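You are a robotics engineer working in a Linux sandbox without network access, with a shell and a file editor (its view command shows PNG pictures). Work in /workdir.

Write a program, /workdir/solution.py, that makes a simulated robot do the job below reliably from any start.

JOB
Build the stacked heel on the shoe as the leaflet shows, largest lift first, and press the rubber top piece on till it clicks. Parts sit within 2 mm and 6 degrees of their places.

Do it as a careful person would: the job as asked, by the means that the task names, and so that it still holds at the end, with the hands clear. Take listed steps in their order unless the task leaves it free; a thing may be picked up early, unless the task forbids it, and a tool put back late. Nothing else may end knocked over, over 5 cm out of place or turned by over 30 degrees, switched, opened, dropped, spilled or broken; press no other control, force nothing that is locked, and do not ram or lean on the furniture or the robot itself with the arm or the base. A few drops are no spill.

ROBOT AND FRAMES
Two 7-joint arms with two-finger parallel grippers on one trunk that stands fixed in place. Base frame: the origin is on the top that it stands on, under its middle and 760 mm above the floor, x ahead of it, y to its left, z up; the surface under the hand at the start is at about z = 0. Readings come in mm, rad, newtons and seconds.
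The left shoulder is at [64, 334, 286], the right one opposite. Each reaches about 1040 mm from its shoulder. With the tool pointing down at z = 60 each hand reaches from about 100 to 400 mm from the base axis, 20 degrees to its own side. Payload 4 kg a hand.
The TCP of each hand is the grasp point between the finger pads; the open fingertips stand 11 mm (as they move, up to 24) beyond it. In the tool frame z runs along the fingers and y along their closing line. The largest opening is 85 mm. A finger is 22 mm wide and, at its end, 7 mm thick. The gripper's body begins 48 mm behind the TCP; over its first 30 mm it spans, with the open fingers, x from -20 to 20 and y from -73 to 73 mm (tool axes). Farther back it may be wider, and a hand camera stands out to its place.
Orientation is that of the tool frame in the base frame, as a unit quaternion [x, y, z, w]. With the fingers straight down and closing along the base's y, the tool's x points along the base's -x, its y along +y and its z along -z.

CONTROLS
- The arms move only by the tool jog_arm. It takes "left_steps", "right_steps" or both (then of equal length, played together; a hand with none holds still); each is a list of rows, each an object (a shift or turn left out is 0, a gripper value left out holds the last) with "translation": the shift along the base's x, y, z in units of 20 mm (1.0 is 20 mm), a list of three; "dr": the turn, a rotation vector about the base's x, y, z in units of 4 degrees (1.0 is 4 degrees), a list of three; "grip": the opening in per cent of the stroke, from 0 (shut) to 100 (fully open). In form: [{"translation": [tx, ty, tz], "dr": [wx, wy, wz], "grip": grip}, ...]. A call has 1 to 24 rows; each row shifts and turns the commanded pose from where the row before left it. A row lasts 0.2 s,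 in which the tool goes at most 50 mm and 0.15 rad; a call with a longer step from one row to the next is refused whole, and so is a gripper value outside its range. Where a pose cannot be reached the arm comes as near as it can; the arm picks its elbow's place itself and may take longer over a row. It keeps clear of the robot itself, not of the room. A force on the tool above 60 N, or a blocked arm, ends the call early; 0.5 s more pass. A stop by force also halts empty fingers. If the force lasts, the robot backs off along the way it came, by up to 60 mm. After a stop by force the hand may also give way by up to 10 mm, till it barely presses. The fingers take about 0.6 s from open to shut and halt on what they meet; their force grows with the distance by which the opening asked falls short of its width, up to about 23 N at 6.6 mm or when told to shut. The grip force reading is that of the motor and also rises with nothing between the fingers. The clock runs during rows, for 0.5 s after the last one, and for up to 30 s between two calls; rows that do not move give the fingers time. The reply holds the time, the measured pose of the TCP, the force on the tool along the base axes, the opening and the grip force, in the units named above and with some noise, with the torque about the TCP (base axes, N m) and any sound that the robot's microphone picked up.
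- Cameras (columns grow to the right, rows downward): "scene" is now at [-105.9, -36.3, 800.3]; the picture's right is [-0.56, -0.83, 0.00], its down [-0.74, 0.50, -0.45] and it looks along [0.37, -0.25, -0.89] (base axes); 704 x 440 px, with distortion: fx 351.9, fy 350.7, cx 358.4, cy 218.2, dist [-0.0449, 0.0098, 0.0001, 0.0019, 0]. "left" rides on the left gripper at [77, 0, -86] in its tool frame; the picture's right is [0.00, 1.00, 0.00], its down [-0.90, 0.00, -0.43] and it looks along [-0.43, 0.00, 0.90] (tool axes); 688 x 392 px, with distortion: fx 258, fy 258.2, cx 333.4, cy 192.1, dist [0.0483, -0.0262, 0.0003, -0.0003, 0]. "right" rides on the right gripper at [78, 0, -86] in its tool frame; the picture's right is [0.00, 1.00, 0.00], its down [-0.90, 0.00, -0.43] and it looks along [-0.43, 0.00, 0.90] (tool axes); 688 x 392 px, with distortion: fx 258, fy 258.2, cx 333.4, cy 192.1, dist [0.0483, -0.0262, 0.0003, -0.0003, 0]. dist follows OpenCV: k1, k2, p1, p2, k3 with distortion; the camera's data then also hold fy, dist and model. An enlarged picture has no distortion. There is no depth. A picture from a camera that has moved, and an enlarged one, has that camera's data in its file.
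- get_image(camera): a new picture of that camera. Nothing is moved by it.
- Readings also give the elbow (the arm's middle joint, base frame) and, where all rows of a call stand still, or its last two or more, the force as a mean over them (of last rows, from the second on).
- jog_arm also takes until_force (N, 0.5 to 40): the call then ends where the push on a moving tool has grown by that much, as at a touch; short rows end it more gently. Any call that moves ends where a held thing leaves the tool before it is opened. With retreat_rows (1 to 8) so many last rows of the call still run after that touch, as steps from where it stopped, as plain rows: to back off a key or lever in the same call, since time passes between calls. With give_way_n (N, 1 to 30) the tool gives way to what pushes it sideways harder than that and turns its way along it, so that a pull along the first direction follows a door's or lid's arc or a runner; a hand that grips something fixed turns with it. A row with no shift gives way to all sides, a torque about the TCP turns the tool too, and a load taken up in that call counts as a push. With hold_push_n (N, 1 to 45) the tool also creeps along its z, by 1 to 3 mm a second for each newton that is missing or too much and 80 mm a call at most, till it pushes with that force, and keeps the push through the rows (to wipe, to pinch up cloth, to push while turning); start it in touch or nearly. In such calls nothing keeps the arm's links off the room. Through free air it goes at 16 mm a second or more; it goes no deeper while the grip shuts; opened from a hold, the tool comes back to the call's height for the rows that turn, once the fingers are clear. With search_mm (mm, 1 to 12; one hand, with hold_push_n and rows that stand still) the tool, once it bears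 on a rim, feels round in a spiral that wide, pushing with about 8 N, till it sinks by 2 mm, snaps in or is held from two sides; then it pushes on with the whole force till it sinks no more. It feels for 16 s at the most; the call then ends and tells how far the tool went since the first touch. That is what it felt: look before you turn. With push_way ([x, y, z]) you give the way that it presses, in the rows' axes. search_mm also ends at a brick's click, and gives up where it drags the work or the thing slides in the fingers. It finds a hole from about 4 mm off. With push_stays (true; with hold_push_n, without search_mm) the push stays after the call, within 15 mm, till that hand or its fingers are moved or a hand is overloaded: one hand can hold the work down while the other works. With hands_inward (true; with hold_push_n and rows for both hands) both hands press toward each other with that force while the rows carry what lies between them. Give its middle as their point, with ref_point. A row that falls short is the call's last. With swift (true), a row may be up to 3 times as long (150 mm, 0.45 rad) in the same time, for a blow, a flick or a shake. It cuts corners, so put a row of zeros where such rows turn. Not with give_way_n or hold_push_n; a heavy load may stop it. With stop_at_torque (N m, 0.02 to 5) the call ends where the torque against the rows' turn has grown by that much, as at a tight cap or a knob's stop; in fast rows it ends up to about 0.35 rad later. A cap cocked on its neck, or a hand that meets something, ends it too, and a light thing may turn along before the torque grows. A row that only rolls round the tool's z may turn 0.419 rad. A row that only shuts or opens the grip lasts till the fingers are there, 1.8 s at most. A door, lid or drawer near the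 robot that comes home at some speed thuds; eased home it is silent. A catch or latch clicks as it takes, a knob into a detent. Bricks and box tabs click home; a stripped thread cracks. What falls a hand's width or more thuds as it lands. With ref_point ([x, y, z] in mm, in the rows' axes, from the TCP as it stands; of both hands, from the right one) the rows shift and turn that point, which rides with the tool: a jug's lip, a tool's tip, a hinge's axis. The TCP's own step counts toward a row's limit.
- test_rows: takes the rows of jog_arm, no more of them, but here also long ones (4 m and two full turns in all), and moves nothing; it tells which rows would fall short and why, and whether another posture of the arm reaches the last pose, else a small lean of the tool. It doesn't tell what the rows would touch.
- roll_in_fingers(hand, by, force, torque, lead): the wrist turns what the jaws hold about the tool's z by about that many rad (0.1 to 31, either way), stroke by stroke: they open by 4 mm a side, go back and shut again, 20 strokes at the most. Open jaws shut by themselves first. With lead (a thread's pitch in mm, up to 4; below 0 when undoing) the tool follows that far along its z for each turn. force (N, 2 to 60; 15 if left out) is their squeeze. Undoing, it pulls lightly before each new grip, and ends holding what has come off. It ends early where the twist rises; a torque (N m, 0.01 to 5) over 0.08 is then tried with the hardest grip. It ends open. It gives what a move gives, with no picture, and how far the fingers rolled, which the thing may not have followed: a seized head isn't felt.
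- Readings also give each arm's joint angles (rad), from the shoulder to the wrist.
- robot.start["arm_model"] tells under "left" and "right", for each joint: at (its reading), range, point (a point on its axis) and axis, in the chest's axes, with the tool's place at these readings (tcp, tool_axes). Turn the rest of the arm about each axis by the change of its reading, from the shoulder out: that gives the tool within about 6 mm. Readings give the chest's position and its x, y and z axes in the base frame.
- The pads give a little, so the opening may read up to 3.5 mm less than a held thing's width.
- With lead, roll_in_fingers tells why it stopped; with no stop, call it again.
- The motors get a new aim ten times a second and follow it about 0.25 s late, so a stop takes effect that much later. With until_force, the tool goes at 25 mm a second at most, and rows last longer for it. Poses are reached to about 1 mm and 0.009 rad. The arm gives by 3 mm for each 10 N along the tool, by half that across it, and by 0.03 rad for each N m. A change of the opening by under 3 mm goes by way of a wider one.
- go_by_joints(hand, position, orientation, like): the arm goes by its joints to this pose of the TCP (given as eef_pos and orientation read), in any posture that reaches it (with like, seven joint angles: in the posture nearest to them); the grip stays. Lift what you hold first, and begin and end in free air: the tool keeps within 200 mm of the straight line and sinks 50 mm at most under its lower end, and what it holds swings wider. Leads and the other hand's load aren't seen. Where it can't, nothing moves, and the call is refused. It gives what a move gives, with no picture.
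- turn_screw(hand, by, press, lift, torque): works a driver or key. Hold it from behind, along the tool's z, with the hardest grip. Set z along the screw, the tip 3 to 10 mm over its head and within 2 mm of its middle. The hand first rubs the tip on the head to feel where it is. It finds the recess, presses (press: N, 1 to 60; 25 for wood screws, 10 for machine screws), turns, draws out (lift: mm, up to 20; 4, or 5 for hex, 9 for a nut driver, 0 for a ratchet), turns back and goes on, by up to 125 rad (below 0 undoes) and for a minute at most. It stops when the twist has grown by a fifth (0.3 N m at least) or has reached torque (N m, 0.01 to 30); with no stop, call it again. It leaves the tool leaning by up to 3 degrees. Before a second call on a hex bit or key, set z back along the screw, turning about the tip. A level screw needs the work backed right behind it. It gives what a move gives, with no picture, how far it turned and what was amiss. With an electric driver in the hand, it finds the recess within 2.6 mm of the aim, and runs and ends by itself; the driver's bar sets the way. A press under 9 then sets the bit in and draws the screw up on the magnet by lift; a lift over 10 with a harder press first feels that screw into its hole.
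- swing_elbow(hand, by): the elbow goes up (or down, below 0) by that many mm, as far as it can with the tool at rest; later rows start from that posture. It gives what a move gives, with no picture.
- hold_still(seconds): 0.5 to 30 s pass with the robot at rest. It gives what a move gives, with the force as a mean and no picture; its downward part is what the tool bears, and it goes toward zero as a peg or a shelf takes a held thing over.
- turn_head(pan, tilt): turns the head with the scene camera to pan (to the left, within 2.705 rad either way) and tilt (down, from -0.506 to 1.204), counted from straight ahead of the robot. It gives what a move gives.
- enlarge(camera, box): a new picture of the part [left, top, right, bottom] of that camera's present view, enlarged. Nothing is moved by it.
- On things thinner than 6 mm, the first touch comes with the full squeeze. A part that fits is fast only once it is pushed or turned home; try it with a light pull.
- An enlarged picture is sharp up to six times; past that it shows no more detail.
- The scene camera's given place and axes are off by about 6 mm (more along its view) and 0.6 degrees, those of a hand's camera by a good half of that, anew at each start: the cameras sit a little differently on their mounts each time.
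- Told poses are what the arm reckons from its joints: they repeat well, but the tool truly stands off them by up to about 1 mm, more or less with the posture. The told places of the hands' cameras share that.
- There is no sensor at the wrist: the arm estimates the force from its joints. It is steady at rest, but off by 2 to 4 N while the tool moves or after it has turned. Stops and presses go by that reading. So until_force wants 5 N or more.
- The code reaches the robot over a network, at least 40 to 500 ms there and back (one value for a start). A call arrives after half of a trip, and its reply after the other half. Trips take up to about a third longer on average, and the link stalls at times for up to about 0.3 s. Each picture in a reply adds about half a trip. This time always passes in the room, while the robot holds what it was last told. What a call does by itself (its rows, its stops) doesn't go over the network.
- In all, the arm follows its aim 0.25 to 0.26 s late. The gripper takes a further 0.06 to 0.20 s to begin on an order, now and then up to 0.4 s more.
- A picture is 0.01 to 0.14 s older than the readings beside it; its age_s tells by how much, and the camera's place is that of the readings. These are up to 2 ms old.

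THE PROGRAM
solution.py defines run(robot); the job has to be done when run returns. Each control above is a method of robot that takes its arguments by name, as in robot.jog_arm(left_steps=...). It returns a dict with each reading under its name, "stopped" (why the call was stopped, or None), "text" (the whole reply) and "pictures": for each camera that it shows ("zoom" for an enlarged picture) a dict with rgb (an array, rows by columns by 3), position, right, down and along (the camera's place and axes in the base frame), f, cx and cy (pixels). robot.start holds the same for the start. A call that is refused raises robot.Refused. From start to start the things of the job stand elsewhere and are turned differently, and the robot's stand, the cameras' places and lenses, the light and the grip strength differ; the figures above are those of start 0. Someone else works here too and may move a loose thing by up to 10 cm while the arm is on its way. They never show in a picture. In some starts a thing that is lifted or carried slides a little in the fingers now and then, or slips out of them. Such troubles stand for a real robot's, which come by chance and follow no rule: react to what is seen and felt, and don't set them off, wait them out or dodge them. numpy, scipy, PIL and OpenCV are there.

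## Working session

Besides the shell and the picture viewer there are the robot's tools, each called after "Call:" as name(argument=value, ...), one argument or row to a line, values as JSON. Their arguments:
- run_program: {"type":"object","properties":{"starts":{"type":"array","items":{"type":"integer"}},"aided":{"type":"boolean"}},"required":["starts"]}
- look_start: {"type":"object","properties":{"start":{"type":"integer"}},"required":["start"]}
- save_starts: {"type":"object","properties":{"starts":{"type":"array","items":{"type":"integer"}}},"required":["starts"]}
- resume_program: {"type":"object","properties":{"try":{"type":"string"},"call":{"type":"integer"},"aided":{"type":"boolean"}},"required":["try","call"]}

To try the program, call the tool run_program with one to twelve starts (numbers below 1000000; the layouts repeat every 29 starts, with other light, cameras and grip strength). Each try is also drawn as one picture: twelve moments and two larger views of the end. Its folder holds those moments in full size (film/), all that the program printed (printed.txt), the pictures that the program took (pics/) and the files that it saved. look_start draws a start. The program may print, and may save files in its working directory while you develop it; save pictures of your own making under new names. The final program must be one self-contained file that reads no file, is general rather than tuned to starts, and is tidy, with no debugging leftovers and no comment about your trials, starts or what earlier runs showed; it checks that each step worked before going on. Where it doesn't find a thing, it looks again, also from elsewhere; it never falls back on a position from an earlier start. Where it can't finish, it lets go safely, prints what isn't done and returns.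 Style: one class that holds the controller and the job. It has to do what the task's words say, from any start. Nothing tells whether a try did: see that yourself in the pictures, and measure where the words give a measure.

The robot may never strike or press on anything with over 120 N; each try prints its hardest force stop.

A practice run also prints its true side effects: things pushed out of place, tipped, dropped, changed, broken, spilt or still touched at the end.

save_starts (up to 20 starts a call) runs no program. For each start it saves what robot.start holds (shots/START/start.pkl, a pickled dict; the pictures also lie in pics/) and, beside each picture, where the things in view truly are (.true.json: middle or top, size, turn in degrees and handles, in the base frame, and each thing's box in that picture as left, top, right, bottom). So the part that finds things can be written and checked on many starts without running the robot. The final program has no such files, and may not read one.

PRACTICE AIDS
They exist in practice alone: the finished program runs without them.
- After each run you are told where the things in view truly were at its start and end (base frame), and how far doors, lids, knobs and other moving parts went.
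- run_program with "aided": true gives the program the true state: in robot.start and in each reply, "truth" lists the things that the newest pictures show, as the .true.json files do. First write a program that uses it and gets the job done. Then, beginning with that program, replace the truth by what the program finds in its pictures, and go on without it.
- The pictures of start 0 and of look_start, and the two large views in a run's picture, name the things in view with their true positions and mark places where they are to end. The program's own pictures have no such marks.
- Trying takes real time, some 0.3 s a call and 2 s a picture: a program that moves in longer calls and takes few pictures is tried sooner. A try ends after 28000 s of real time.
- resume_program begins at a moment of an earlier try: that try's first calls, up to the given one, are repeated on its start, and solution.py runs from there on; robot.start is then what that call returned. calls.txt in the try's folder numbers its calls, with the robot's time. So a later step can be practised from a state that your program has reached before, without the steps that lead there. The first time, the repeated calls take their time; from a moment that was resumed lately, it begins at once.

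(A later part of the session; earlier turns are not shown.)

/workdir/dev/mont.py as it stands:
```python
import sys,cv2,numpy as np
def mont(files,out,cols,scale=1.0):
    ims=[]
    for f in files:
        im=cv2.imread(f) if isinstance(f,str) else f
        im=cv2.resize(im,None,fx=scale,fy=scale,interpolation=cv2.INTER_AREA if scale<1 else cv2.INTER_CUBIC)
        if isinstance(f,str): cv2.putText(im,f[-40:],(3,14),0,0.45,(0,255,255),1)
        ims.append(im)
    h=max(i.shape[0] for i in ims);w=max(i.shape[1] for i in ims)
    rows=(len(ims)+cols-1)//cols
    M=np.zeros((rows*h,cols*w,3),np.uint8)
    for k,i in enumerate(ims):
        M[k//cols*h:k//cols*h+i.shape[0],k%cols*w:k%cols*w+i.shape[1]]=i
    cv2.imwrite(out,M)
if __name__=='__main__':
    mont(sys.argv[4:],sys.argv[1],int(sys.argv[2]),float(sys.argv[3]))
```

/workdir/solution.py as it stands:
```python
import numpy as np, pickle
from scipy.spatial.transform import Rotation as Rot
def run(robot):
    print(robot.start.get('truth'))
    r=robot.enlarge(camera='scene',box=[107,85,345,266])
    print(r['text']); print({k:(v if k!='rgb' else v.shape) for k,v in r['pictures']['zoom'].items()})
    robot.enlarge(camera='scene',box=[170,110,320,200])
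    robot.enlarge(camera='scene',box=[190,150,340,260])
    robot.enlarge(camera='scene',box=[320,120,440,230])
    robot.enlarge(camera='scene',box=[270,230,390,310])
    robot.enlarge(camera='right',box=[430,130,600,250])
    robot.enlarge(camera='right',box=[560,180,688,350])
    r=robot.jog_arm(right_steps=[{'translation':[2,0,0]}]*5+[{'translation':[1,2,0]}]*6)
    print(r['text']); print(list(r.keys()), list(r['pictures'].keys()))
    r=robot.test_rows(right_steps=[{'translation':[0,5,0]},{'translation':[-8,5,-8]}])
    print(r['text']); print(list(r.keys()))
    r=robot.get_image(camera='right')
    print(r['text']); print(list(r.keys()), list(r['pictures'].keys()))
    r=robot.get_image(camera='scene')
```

View /workdir/dev/m1.png

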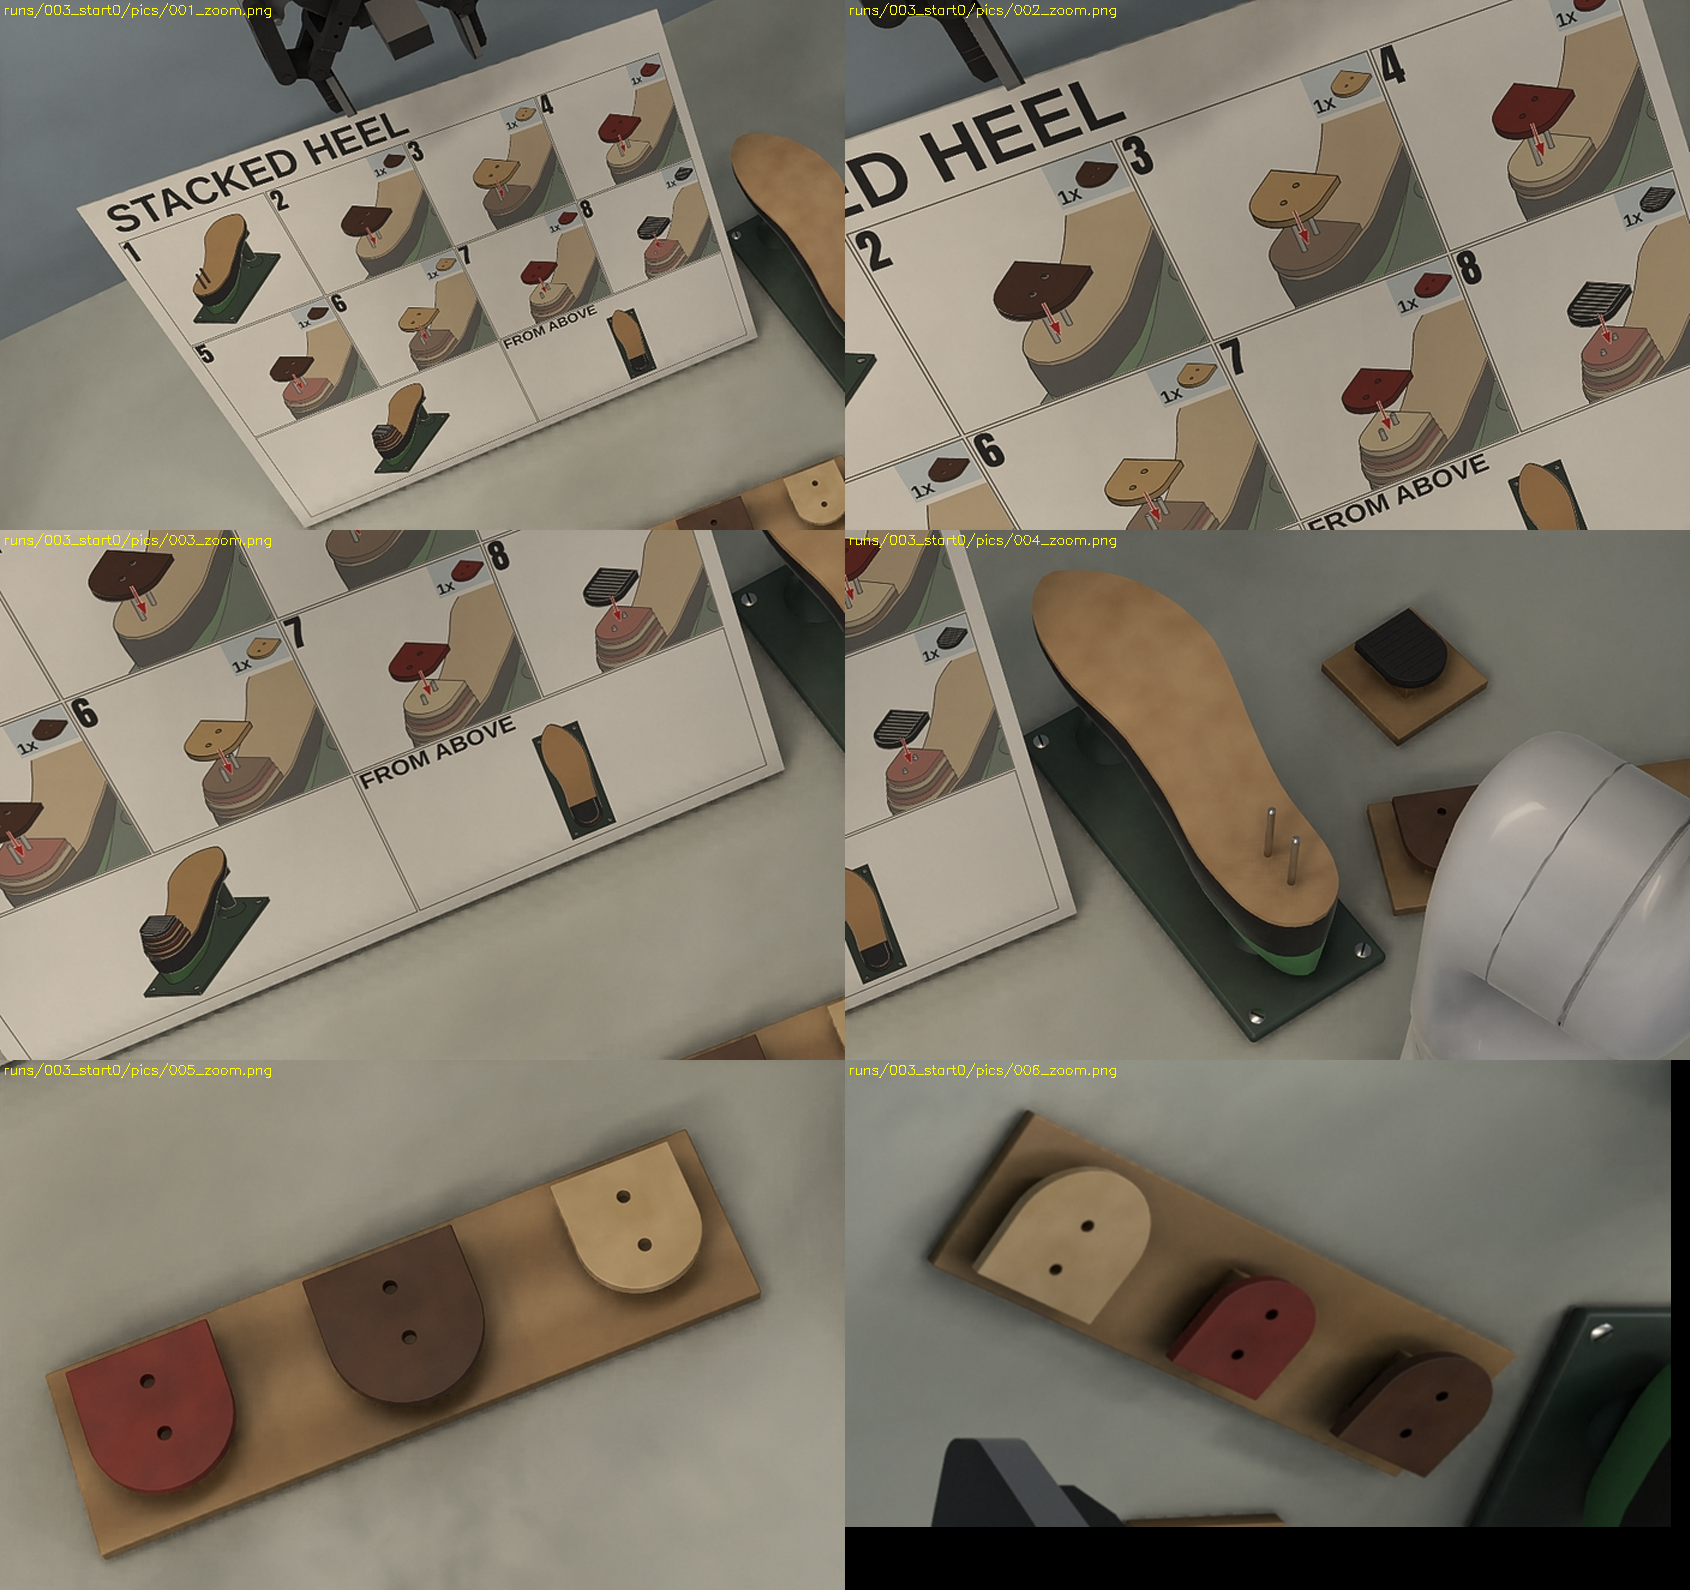

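View /workdir/runs/003_start0/film.png

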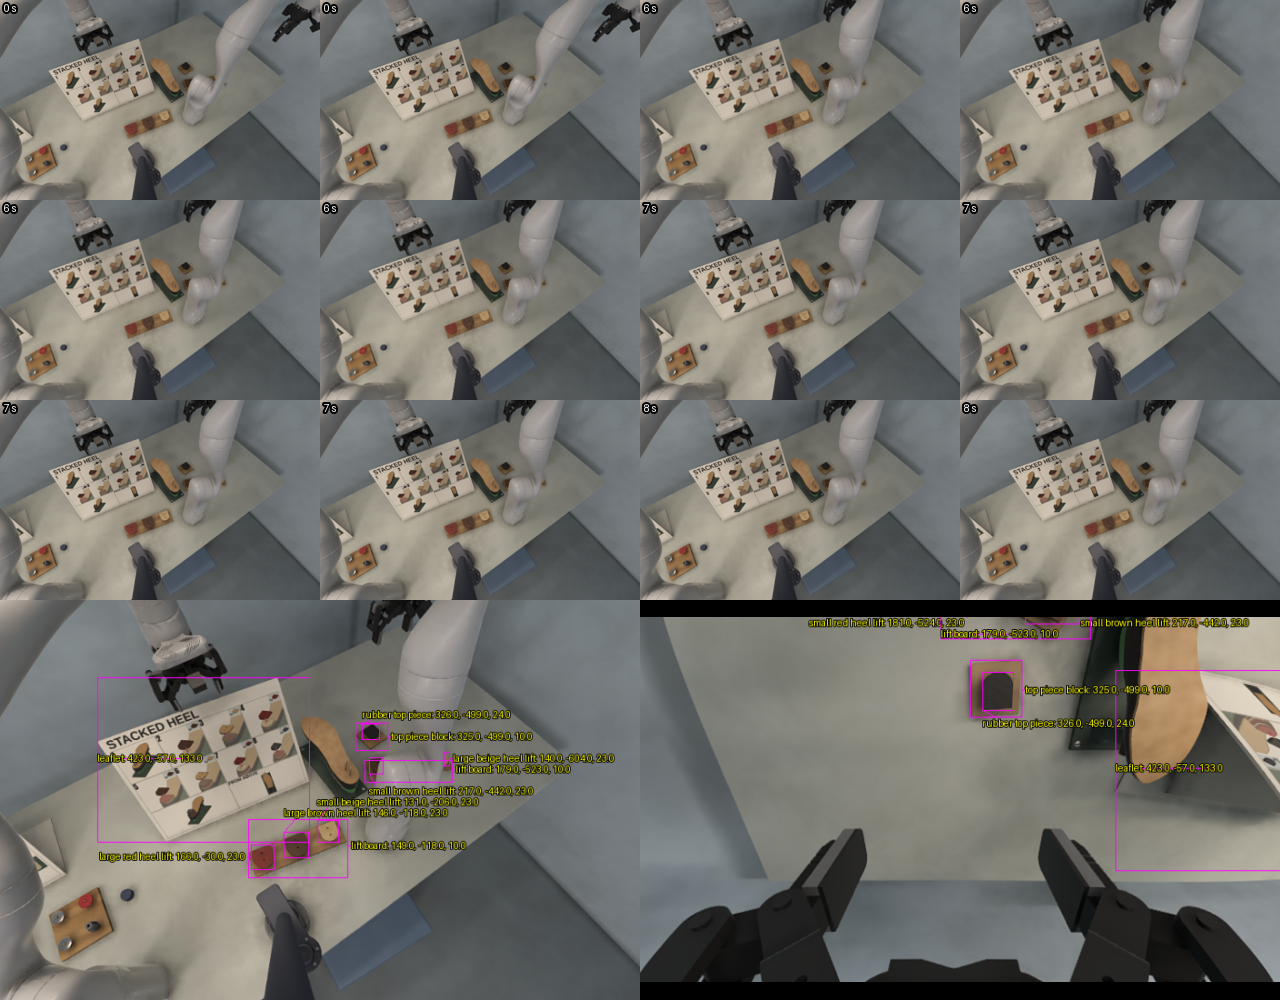

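```bash
cd /workdir; cat > dev/lib.py <<'E'
import numpy as np, pickle, cv2
from scipy.spatial.transform import Rotation as Rot
DOWN=np.diag([-1.,1,-1])
def rz(a): return Rot.from_rotvec([0,0,a]).as_matrix()
def ry(a): return Rot.from_rotvec([0,a,0]).as_matrix()
def tool(az,tilt):
    return rz(np.radians(az))@ry(np.radians(tilt))@DOWN
class Arm:
    def __init__(s,start,hand):
        m=start['arm_model'][hand]; c=np.array(start['chest position']); A=np.array(start['chest axes']).T
        s.at=np.array(m['at']); s.rng=np.array(m['range']); s.pt=np.array(m['point'])@A.T+c; s.ax=np.array(m['axis'])@A.T
        s.ax/=np.linalg.norm(s.ax,axis=1)[:,None]
        s.tcp=A@np.array(m['tcp'])+c; s.R=A@np.array(m['tool_axes']).T
    def fk(s,q):
        R=np.eye(3);t=np.zeros(3);P=[];X=[]
        Rs=Rot.from_rotvec(s.ax*(np.array(q)-s.at)[:,None]).as_matrix()
        for i in range(7):
            P.append(R@s.pt[i]+t);X.append(R@s.ax[i])
            t=t+R@(s.pt[i]-Rs[i]@s.pt[i]);R=R@Rs[i]
        return R@s.tcp+t,R@s.R,np.array(P),np.array(X)
class Bot:
    def __init__(s,robot):
        s.r=robot; s.st=robot.start; s.log=[]
    def pose(s,h='right'):
        return np.array(s.st[h+'_eef_pos']),Rot.from_quat(s.st[h+'_orientation']).as_matrix()
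    def jog(s,rows,h='right',**k):
        s.st=s.r.jog_arm(**{h+'_steps':rows},**k)
        if s.st['stopped']: print('STOPPED',s.st['stopped'])
        return s.st
    def move(s,p,R=None,h='right',grip=None,step=40,**k):
        p0,R0=s.pose(h)
        if R is None: R=R0
        d=np.array(p,float)-p0; w=Rot.from_matrix(R@R0.T).as_rotvec()
        n=int(max(1,np.ceil(np.linalg.norm(d)/step),np.ceil(np.linalg.norm(w)/0.12)))
        row={'translation':list(d/n/20),'dr':list(np.degrees(w)/n/4)}
        if grip is not None: row['grip']=grip
        while n>0:
            s.jog([row]*min(n,24),h,**k); n-=24
            if s.st['stopped']: break
        p1,R1=s.pose(h)
        print('move',np.round(p,1),'err',np.round(p1-p,2),np.round(np.degrees(Rot.from_matrix(R1@R.T).as_rotvec()),2),'q',s.st[h+'_joint angles'],'F',s.st[h+'_contact_force'],'w',s.st[h+'_width'])
    def snap(s,tag,cam='right',box=None):
        r=s.r.get_image(camera=cam) if box is None else s.r.enlarge(camera=cam,box=[float(b) for b in box])
        pic=r['pictures'][cam if box is None else 'zoom']
        s.log.append(dict(tag=tag,cam=cam,pic=pic,st={k:v for k,v in s.st.items() if k!='pictures'},truth=r.get('truth')))
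        return pic
    def save(s):
        pickle.dump(s.log,open('log.pkl','wb'))
def K(p): return np.array([[p['f'],0,p['cx']],[0,p.get('fy',p['f']),p['cy']],[0,0,1.]])
def axes(p): return np.array([p['right'],p['down'],p['along']],float)
def proj(p,X):
    X=np.asarray(X,float); c=(X-p['position'])@axes(p).T
    x=c[...,0]/c[...,2];y=c[...,1]/c[...,2]
    if p.get('dist') is not None:
        k1,k2,p1,p2,k3=p['dist'];r=x*x+y*y;g=1+r*(k1+r*(k2+r*k3))
        x,y=x*g+2*p1*x*y+p2*(r+2*x*x),y*g+p1*(r+2*y*y)+2*p2*x*y
    return np.stack([p['f']*x+p['cx'],p.get('fy',p['f'])*y+p['cy']],-1)
def ray(p,uv):
    uv=np.asarray(uv,float).reshape(-1,1,2)
    n=cv2.undistortPoints(uv,K(p),np.array(p.get('dist',np.zeros(5)),float)).reshape(-1,2)
    return np.c_[n,np.ones(len(n))]@axes(p)
def onplane(p,uv,z):
    d=ray(p,uv);c=np.array(p['position'])
    return c+d*((z-c[2])/d[:,2])[:,None]
def ortho(p,c,yaw,half,res):
    hx,hy=(half,half) if np.isscalar(half) else half
    u,v=np.meshgrid(np.arange(-hx,hx+1e-6,res),-np.arange(-hy,hy+1e-6,res))
    X=np.stack([u,v,0*u],-1)@rz(np.radians(yaw)).T+c
    uv=proj(p,X).astype(np.float32)
    return cv2.remap(p['rgb'],uv[...,0],uv[...,1],cv2.INTER_CUBIC)
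E
cat > dev/t1.py <<'E'
import sys;sys.path.insert(0,'dev')
from lib import *
from mont import mont
ims=[]
for s in range(29):
    d=pickle.load(open(f'shots/{s}/start.pkl','rb'))
    im=ortho(d['pictures']['scene'],np.array([300,-350,8.]),-90,(500,330),2.6)[...,::-1].copy()
    cv2.putText(im,str(s),(3,14),0,0.5,(0,255,255),1)
    ims.append(im)
mont(ims,'dev/m1.png',5)
E
python3 dev/t1.py
```

```text
(no output)
```

View /workdir/dev/m1.png

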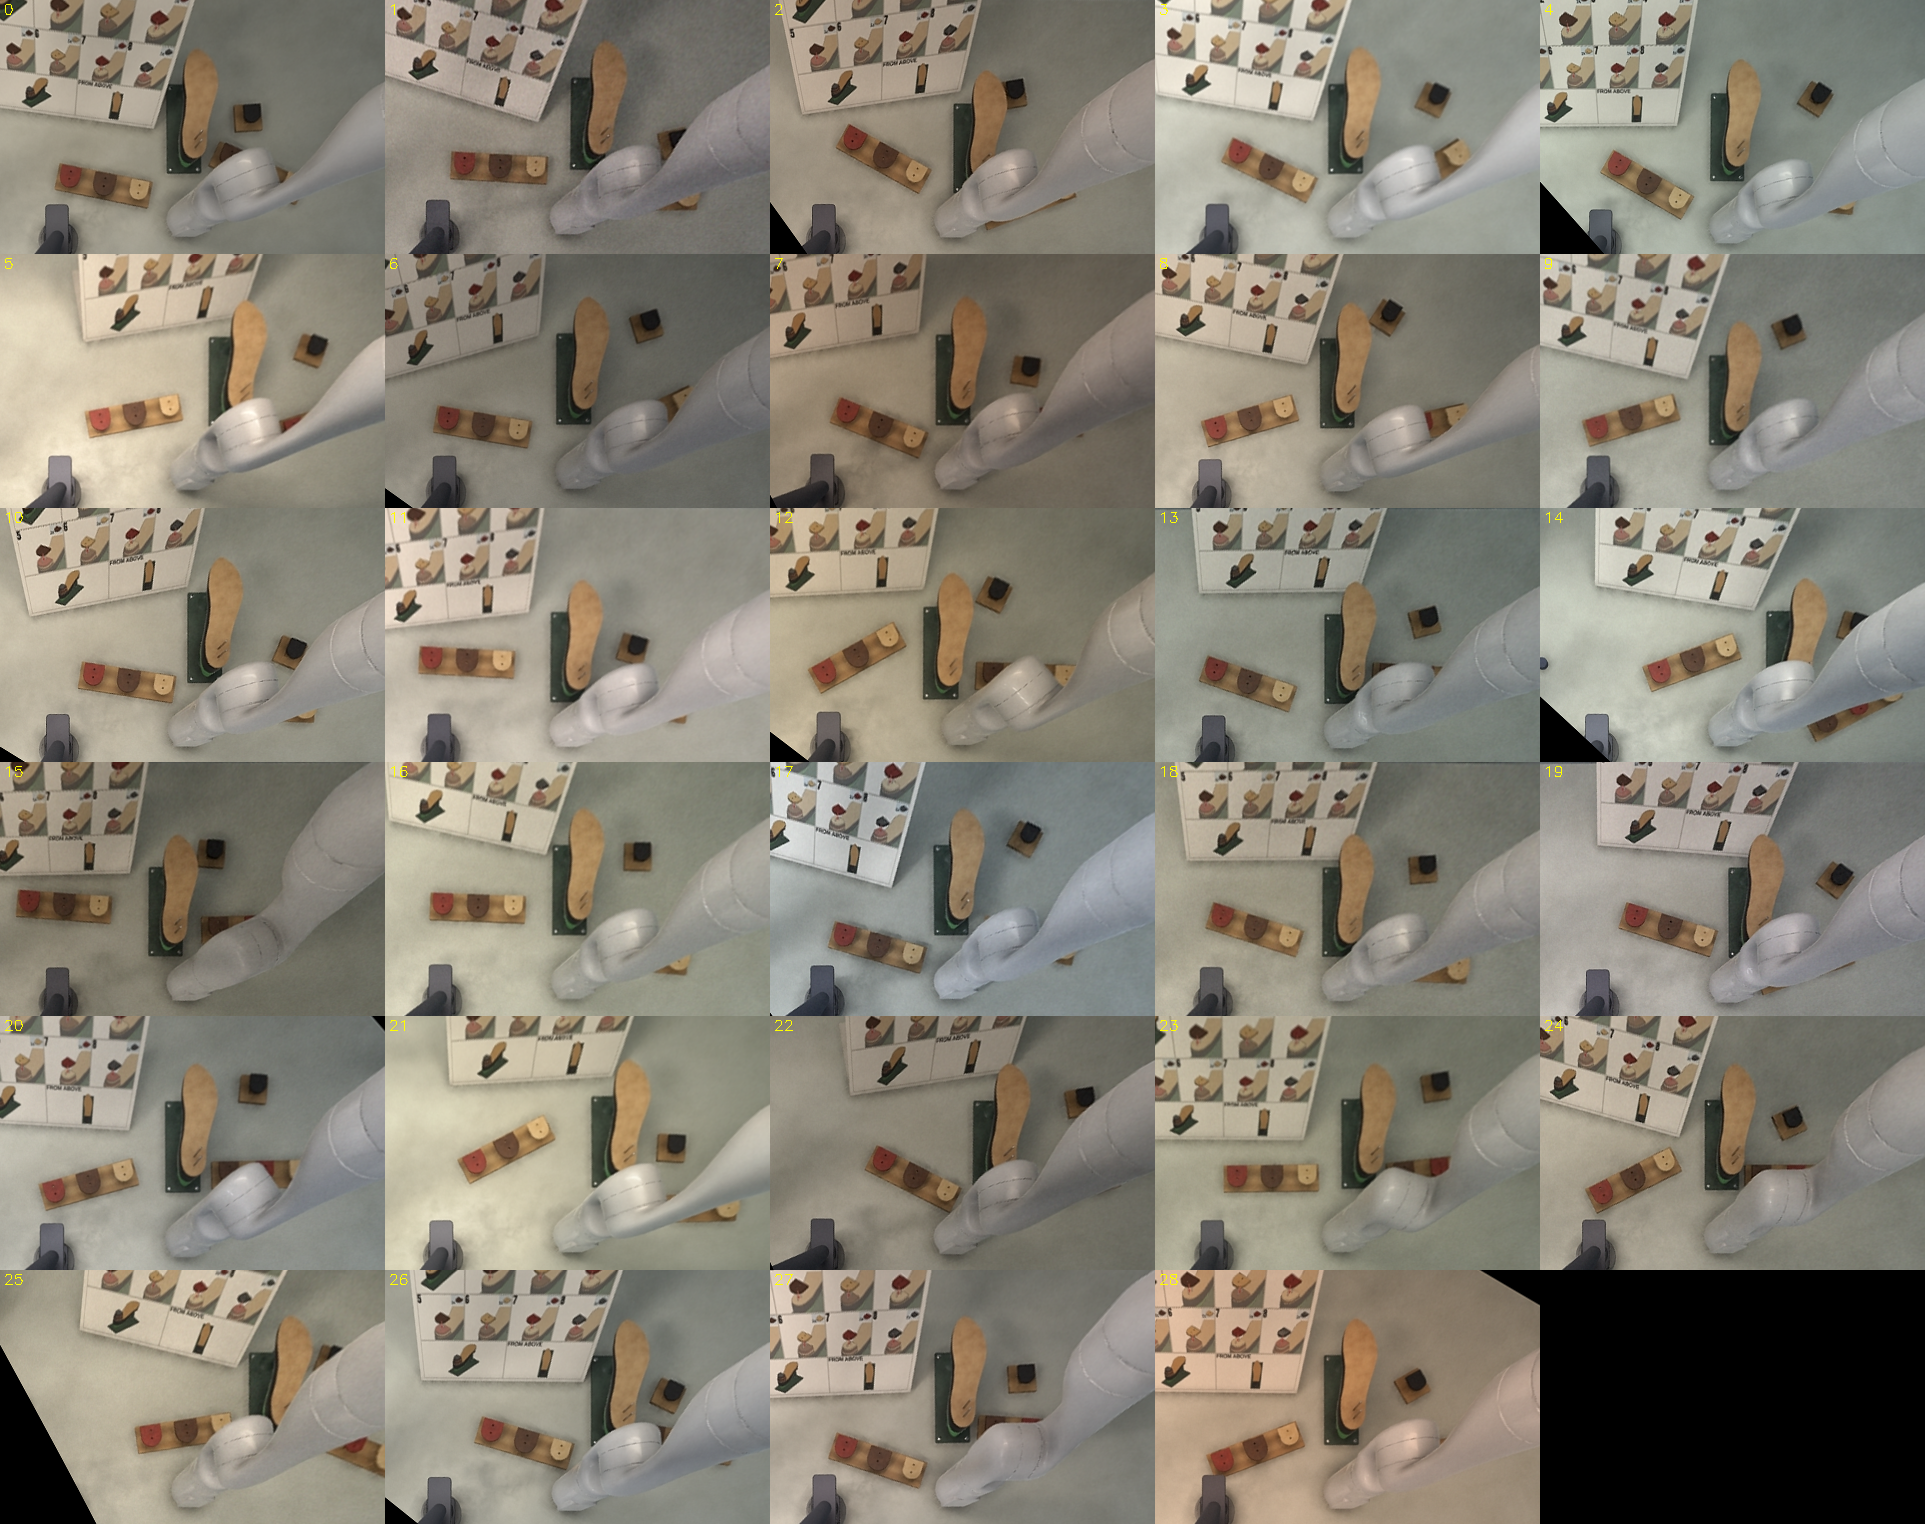

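```bash
cd /workdir; cat > dev/e1.py <<'E'
def look(b,tag,X,half=45):
    p=b.snap(tag)
    for i,x in enumerate(X):
        uv=proj(p,np.array(x,float)); d=(np.array(x)-p['position'])@p['along']; h=max(33,half*258/d)
        box=[uv[0]-h*1.755,uv[1]-h,uv[0]+h*1.755,uv[1]+h]
        try: b.snap(tag+'_z%d'%i,box=box)
        except b.r.Refused as e: print('refused',box,e)
def run(robot):
    b=Bot(robot)
    b.move([451,-88,400],h='left'); b.move([451,250,400],h='left')
    heel=[235,-330,110]; L1=[146,-118,26]; L5=[131,-206,26]; L4=[217,-442,26]; L6=[181,-524,26]; L2=[140,-604,26]; T=[326,-499,27]; L3=[166,-30,26]
    b.move([300,-600,320],tool(0,25))
    b.move([280,-330,320],tool(0,25)); look(b,'survey',[heel,L1,T])
    b.move([250,-330,200],tool(0,25)); look(b,'above',[heel])
    b.move([330,-330,250],tool(0,25)); look(b,'sole',[heel])
    b.move([250,-450,170],tool(0,25)); look(b,'right',[heel,L4,L6,T])
    b.move([300,-560,130],tool(0,25)); look(b,'right2',[T,L2,L6])
    b.move([300,-520,130],tool(90,-40)); look(b,'side',[heel,[330,-330,100]],70)
    b.move([300,-560,200],tool(0,25))
    b.move([200,-560,120],tool(0,25)); look(b,'board2',[L2,L6,L4])
    b.move([250,-450,220],tool(0,25))
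    b.move([230,-220,220],tool(0,25)); look(b,'left',[heel,L5,L1])
    b.move([180,-118,120],tool(0,25)); look(b,'board1',[L5,L1,L3])
    b.snap('scene','scene')
    b.save()
E
cat dev/lib.py dev/e1.py > solution.py
```

```text
(no output)
```

Call:
run_program(
  starts=[0],
  aided=true,
)

```text
start 0: the program ran to its end; ended at 45 s after 47 calls; force stops 0; side effects: none; picture: runs/004_start0/film.png
truly, at the start (base frame, mm): large brown heel lift middle [146.0, -118.0, 23.0], turned -102.0 degrees; large beige heel lift middle [140.0, -604.0, 23.0], turned -115.0 degrees; large red heel lift middle [166.0, -30.0, 23.0], turned -102.0 degrees; small brown heel lift middle [217.0, -442.0, 23.0], turned -115.0 degrees; small beige heel lift middle [131.0, -206.0, 23.0], turned -102.0 degrees; small red heel lift middle [181.0, -524.0, 23.0], turned -115.0 degrees; rubber top piece middle [326.0, -499.0, 24.0], turned -87.0 degrees; leaflet middle [423.0, -57.0, 133.0], turned -98.0 degrees; lift board middle [179.0, -523.0, 10.0], turned -115.0 degrees; lift board middle [149.0, -118.0, 10.0], turned -102.0 degrees
truly, at the end (base frame, mm): large brown heel lift middle [146.0, -118.0, 23.0], turned -102.0 degrees; large beige heel lift middle [140.0, -604.0, 23.0], turned -115.0 degrees; large red heel lift middle [166.0, -30.0, 23.0], turned -102.0 degrees; small brown heel lift middle [217.0, -442.0, 23.0], turned -115.0 degrees; small beige heel lift middle [131.0, -206.0, 23.0], turned -102.0 degrees; rubber top piece middle [326.0, -499.0, 24.0], turned -87.0 degrees; lift board middle [149.0, -118.0, 10.0], turned -102.0 degrees; leaflet middle [423.0, -57.0, 133.0], turned -98.0 degrees; lift board middle [179.0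, -523.0, 10.0], turned -115.0 degrees; felt pad middle [315.0, 385.0, 24.0], turned -90.0 degrees; top piece block middle [325.0, -499.0, 10.0], turned -87.0 degrees; thumb nut middle [280.0, 300.0, 8.0], turned -90.0 degrees; tension spring middle [245.0, 385.0, 33.0], turned -90.0 degrees
move [451 -88 400] err [ 0.1  0.  -0.2] [-0.11  0.    0.  ] q [0.778, 0.723, -0.138, 0.504, 0.094, 1.916, 2.292] F [-1.2, -0.3, 1.1] w 85.2
move [451 250 400] err [ 0.7 -0.7  0.2] [0.11 0.   0.  ] q [0.155, 0.208, -0.059, 1.325, 0.012, 1.609, 2.93] F [0.5, -1.0, 1.4] w 85.2
move [ 300 -600  320] err [ 0.1  0.  -0.8] [0.05 0.07 0.22] q [-0.382, 0.382, 0.368, 1.454, 0.159, 1.655, -2.403] F [-0.2, -0.1, 2.2] w 85.2
move [ 280 -330  320] err [-0.4  0.7  0.9] [-0.05 -0.29 -0.22] q [0.468, 0.122, 0.536, 1.792, -0.031, 1.674, -3.063] F [-0.4, -1.2, 0.1] w 85.2
move [ 250 -330  200] err [-0.5 -0.5 -0.6] [-0.05  0.07 -0.22] q [0.429, 0.234, 0.524, 2.122, -0.075, 1.253, -2.997] F [0.3, 1.0, 1.6] w 85.2
move [ 330 -330  250] err [ 0.6 -0.7  0.1] [0.32 0.07 0.4 ] q [0.393, 0.33, 0.529, 1.792, -0.103, 1.499, -2.955] F [-3.3, 0.1, 0.6] w 85.2
move [ 250 -450  170] err [-0.3  0.2  0.4] [-0.14 -0.04 -0.09] q [0.131, 0.356, 0.63, 2.108, 0.002, 1.129, -2.635] F [-0.5, 1.5, 0.5] w 85.2
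move [ 300 -560  130] err [0.4 0.1 0. ] [-0.25  0.07 -0.06] q [-0.134, 0.618, 0.621, 1.855, -0.065, 1.103, -2.382] F [-1.1, 1.3, 0.0] w 85.2
refused [np.float64(184.4162502109063), np.float64(-18.79801526477013), np.float64(374.5025050600157), np.float64(89.51324105950874)] -18.79801526477013 is not a number from 0 to 392
move [ 300 -520  130] err [0.9 0.  0.1] [-0.05 -0.01  0.26] q [-1.03, 0.675, -0.016, 1.798, -0.349, 1.302, -0.349] F [-0.5, -1.8, -1.7] w 85.2
move [ 300 -560  200] err [-1.   0.9  0.9] [-0.3  -0.04 -0.29] q [-0.197, 0.468, 0.51, 1.772, 0.058, 1.292, -2.475] F [-1.3, -0.2, 0.2] w 85.2
move [ 200 -560  120] err [-1.  -0.1 -0.3] [0.27 0.07 0.17] q [-0.307, 0.489, 0.546, 2.128, 0.091, 0.89, -2.37] F [-0.7, -1.4, 1.7] w 85.2
move [ 250 -450  220] err [ 0.6 -0.7  0.1] [-0.04 -0.18  0.36] q [0.059, 0.239, 0.51, 2.025, 0.079, 1.299, -2.71] F [-0.9, 0.7, 0.7] w 85.2
move [ 230 -220  220] err [0.4 0.4 0.4] [-0.16 -0.04 -0.2 ] q [1.299, 0.316, 1.197, 2.098, -0.319, 1.391, -3.067] F [-0.5, 0.7, 0.7] w 85.2
move [ 180 -118  120] err [-0.2 -0.9 -0.3] [-0.05  0.07 -0.22] q [1.559, 0.745, 1.299, 2.227, -0.805, 1.353, -2.868] F [-0.6, -0.2, 0.8] w 85.2
```

```bash
cd /workdir; ls runs/004_start0; cat > dev/show.py <<'E'
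import sys,pickle,cv2,re
sys.path.insert(0,'dev')
from mont import mont
L=pickle.load(open(sys.argv[1]+'/log.pkl','rb'))
ims=[]
for i,e in enumerate(L):
    if re.search(sys.argv[2],'%d %s'%(i,e['tag'])):
        im=e['pic']['rgb'][...,::-1].copy(); cv2.putText(im,'%d %s'%(i,e['tag']),(3,14),0,0.5,(0,255,255),1); ims.append(im)
mont(ims,'dev/m1.png',int(sys.argv[3]),float(sys.argv[4]))
E
python3 dev/show.py runs/004_start0 '(survey|above|sole|side|board2|board1|above_z0|right_z0|side_z1|left_z0|right2_z0|board1_z1)$' 3 0.95
```

```text
calls.txt
film
film.png
log.pkl
pics
printed.txt
solution.py
```

View /workdir/dev/m1.png

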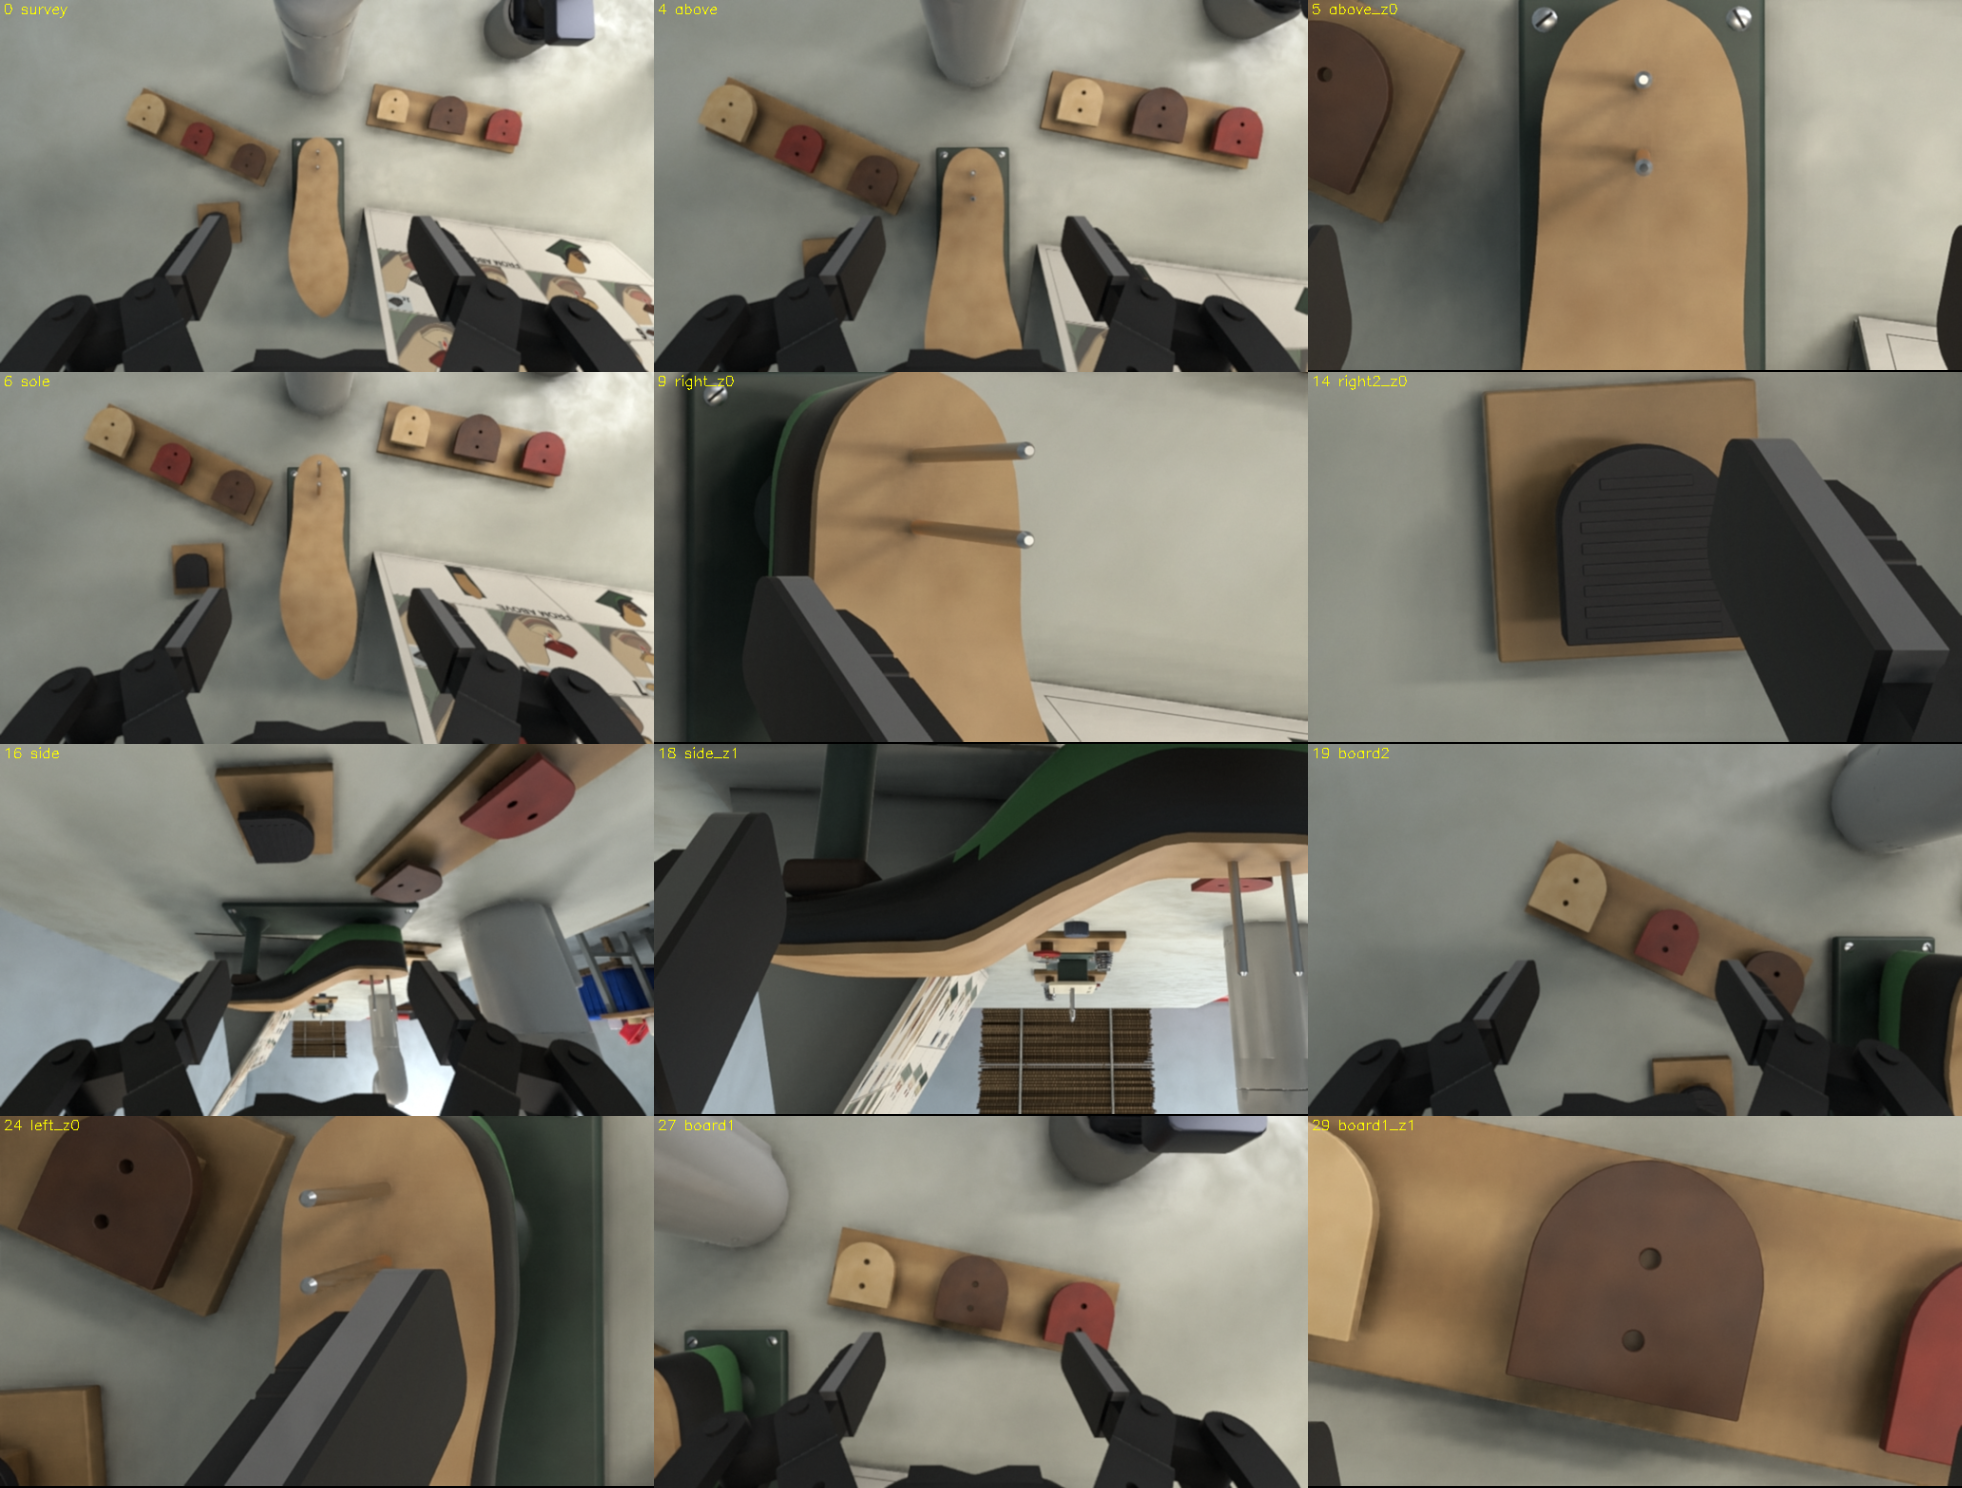

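```bash
cd /workdir; cat > dev/t2.py <<'E'
import sys;sys.path.insert(0,'dev')
from lib import *
from mont import mont
np.set_printoptions(precision=2,suppress=True)
L=pickle.load(open('runs/004_start0/log.pkl','rb'))
def tri(obs):
    A=np.zeros((3,3));b=np.zeros(3);Ms=[]
    for i,uv in obs:
        p=L[i]['pic'];d=ray(p,uv)[0];d/=np.linalg.norm(d);M=np.eye(3)-np.outer(d,d);A+=M;b+=M@p['position'];Ms.append((M,p['position']))
    x=np.linalg.solve(A,b);return x,[round(float(np.linalg.norm(M@(x-c))),2) for M,c in Ms]
def m(x,y): return ((x%654)/0.95,(y%372)/0.95)
print(tri([(5,m(1643,79)),(9,m(1029,450.5)),(24,m(306,1198)),(18,m(1299,972))]))
print(tri([(5,m(1643,168)),(9,m(1029,540)),(24,m(307,1285)),(18,m(1244,972))]))
print('base',tri([(9,m(912,457)),(24,m(385,1188)),(18,m(1285,862))]))
print('base',tri([(9,m(912,527)),(18,m(1233,862))]))
x0=tri([(5,m(1643,79)),(9,m(1029,450.5)),(24,m(306,1198))])[0]
for e in L[:3]: print(e['tag'],{k:v for k,v in e['pic'].items() if k!='rgb'},e['st']['right_eef_pos'],e['st']['right_orientation'],e['pic']['rgb'].shape)
print(L[0]['truth'][0])
ims=[]
T={t['name']:t for e in L for t in e['truth']}
for i,n in [(29,'large brown heel lift'),(20,'large beige heel lift'),(30,'large red heel lift'),(10,'small brown heel lift'),(28,'small beige heel lift'),(21,'small red heel lift'),(14,'rubber top piece')]:
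    t=T[n];c=np.array(t['centre']);c[2]=t['foot_top_z'][1]
    ims.append(ortho(L[i]['pic'],c,t['yaw'],40,0.2)[...,::-1].copy())
ims.append(ortho(L[5]['pic'],np.array([x0[0]+10,x0[1],x0[2]-41]),-90,40,0.2)[...,::-1].copy())
for im in ims:
    for k in range(0,401,50):
        for j in range(0,401,50): cv2.drawMarker(im,(k,j),(255,255,0),0,5)
# side ortho
p=L[18]['pic'];u,v=np.meshgrid(np.arange(180,500,0.4),np.arange(170,10,-0.4))
for y in (x0[1],x0[1]-30):
    uv=proj(p,np.stack([u,0*u+y,v],-1)).astype(np.float32);im=cv2.remap(p['rgb'],uv[...,0],uv[...,1],1)[...,::-1].copy()
    for k in range(0,801,50):
        for j in range(0,401,50): cv2.drawMarker(im,(k,j),(255,255,0),0,5)
    ims+=[im[:,:401],im[:,401:]]
mont(ims,'dev/m1.png',4)
E
python3 dev/t2.py
```

```text
(array([ 210.19, -327.45,  117.8 ]), [0.75, 3.0, 2.2, 3.05])
(array([ 230.65, -327.49,  117.71]), [0.61, 3.15, 2.21, 2.99])
base (array([ 210.54, -327.67,   75.66]), [1.94, 1.9, 1.99])
base (array([ 230.91, -323.69,   72.98]), [0.21, 0.21])
survey {'position': array([ 245.4, -329.4,  431.6]), 'right': array([0., 1., 0.]), 'down': array([ 1.  , -0.  ,  0.01]), 'along': array([ 0.01,  0.  , -1.  ]), 'f': 258.0, 'cx': 333.4, 'cy': 192.1, 'fy': 258.2, 'dist': array([ 0.05, -0.03,  0.  , -0.  ,  0.  ]), 'model': 'radial', 'age_s': 0.122} [279.6, -329.3, 320.9] [0.002, 0.977, 0.0, -0.214] (392, 688, 3)
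survey_z0 {'position': array([ 245.4, -329.5,  431.5]), 'right': array([0., 1., 0.]), 'down': array([ 1.  , -0.  ,  0.01]), 'along': array([ 0.01,  0.  , -1.  ]), 'f': 1390.4, 'cx': 348.6, 'cy': 256.3, 'age_s': 0.116} [279.6, -329.3, 320.9] [0.002, 0.977, 0.0, -0.214] (389, 688, 3)
survey_z1 {'position': array([ 245.5, -329.5,  431.5]), 'right': array([0., 1., 0.]), 'down': array([ 1.  , -0.  ,  0.01]), 'along': array([ 0.01,  0.  , -1.  ]), 'f': 1528.7, 'cx': -448.6, 'cy': 592.6, 'age_s': 0.12} [279.6, -329.3, 320.9] [0.002, 0.977, 0.0, -0.214] (389, 688, 3)
{'name': 'large brown heel lift', 'centre': [146.0, -118.0, 23.0], 'size': [57.0, 58.0, 6.0], 'yaw': -102.0, 'tilt': 0, 'foot_top_z': [20.0, 26.0]}
```

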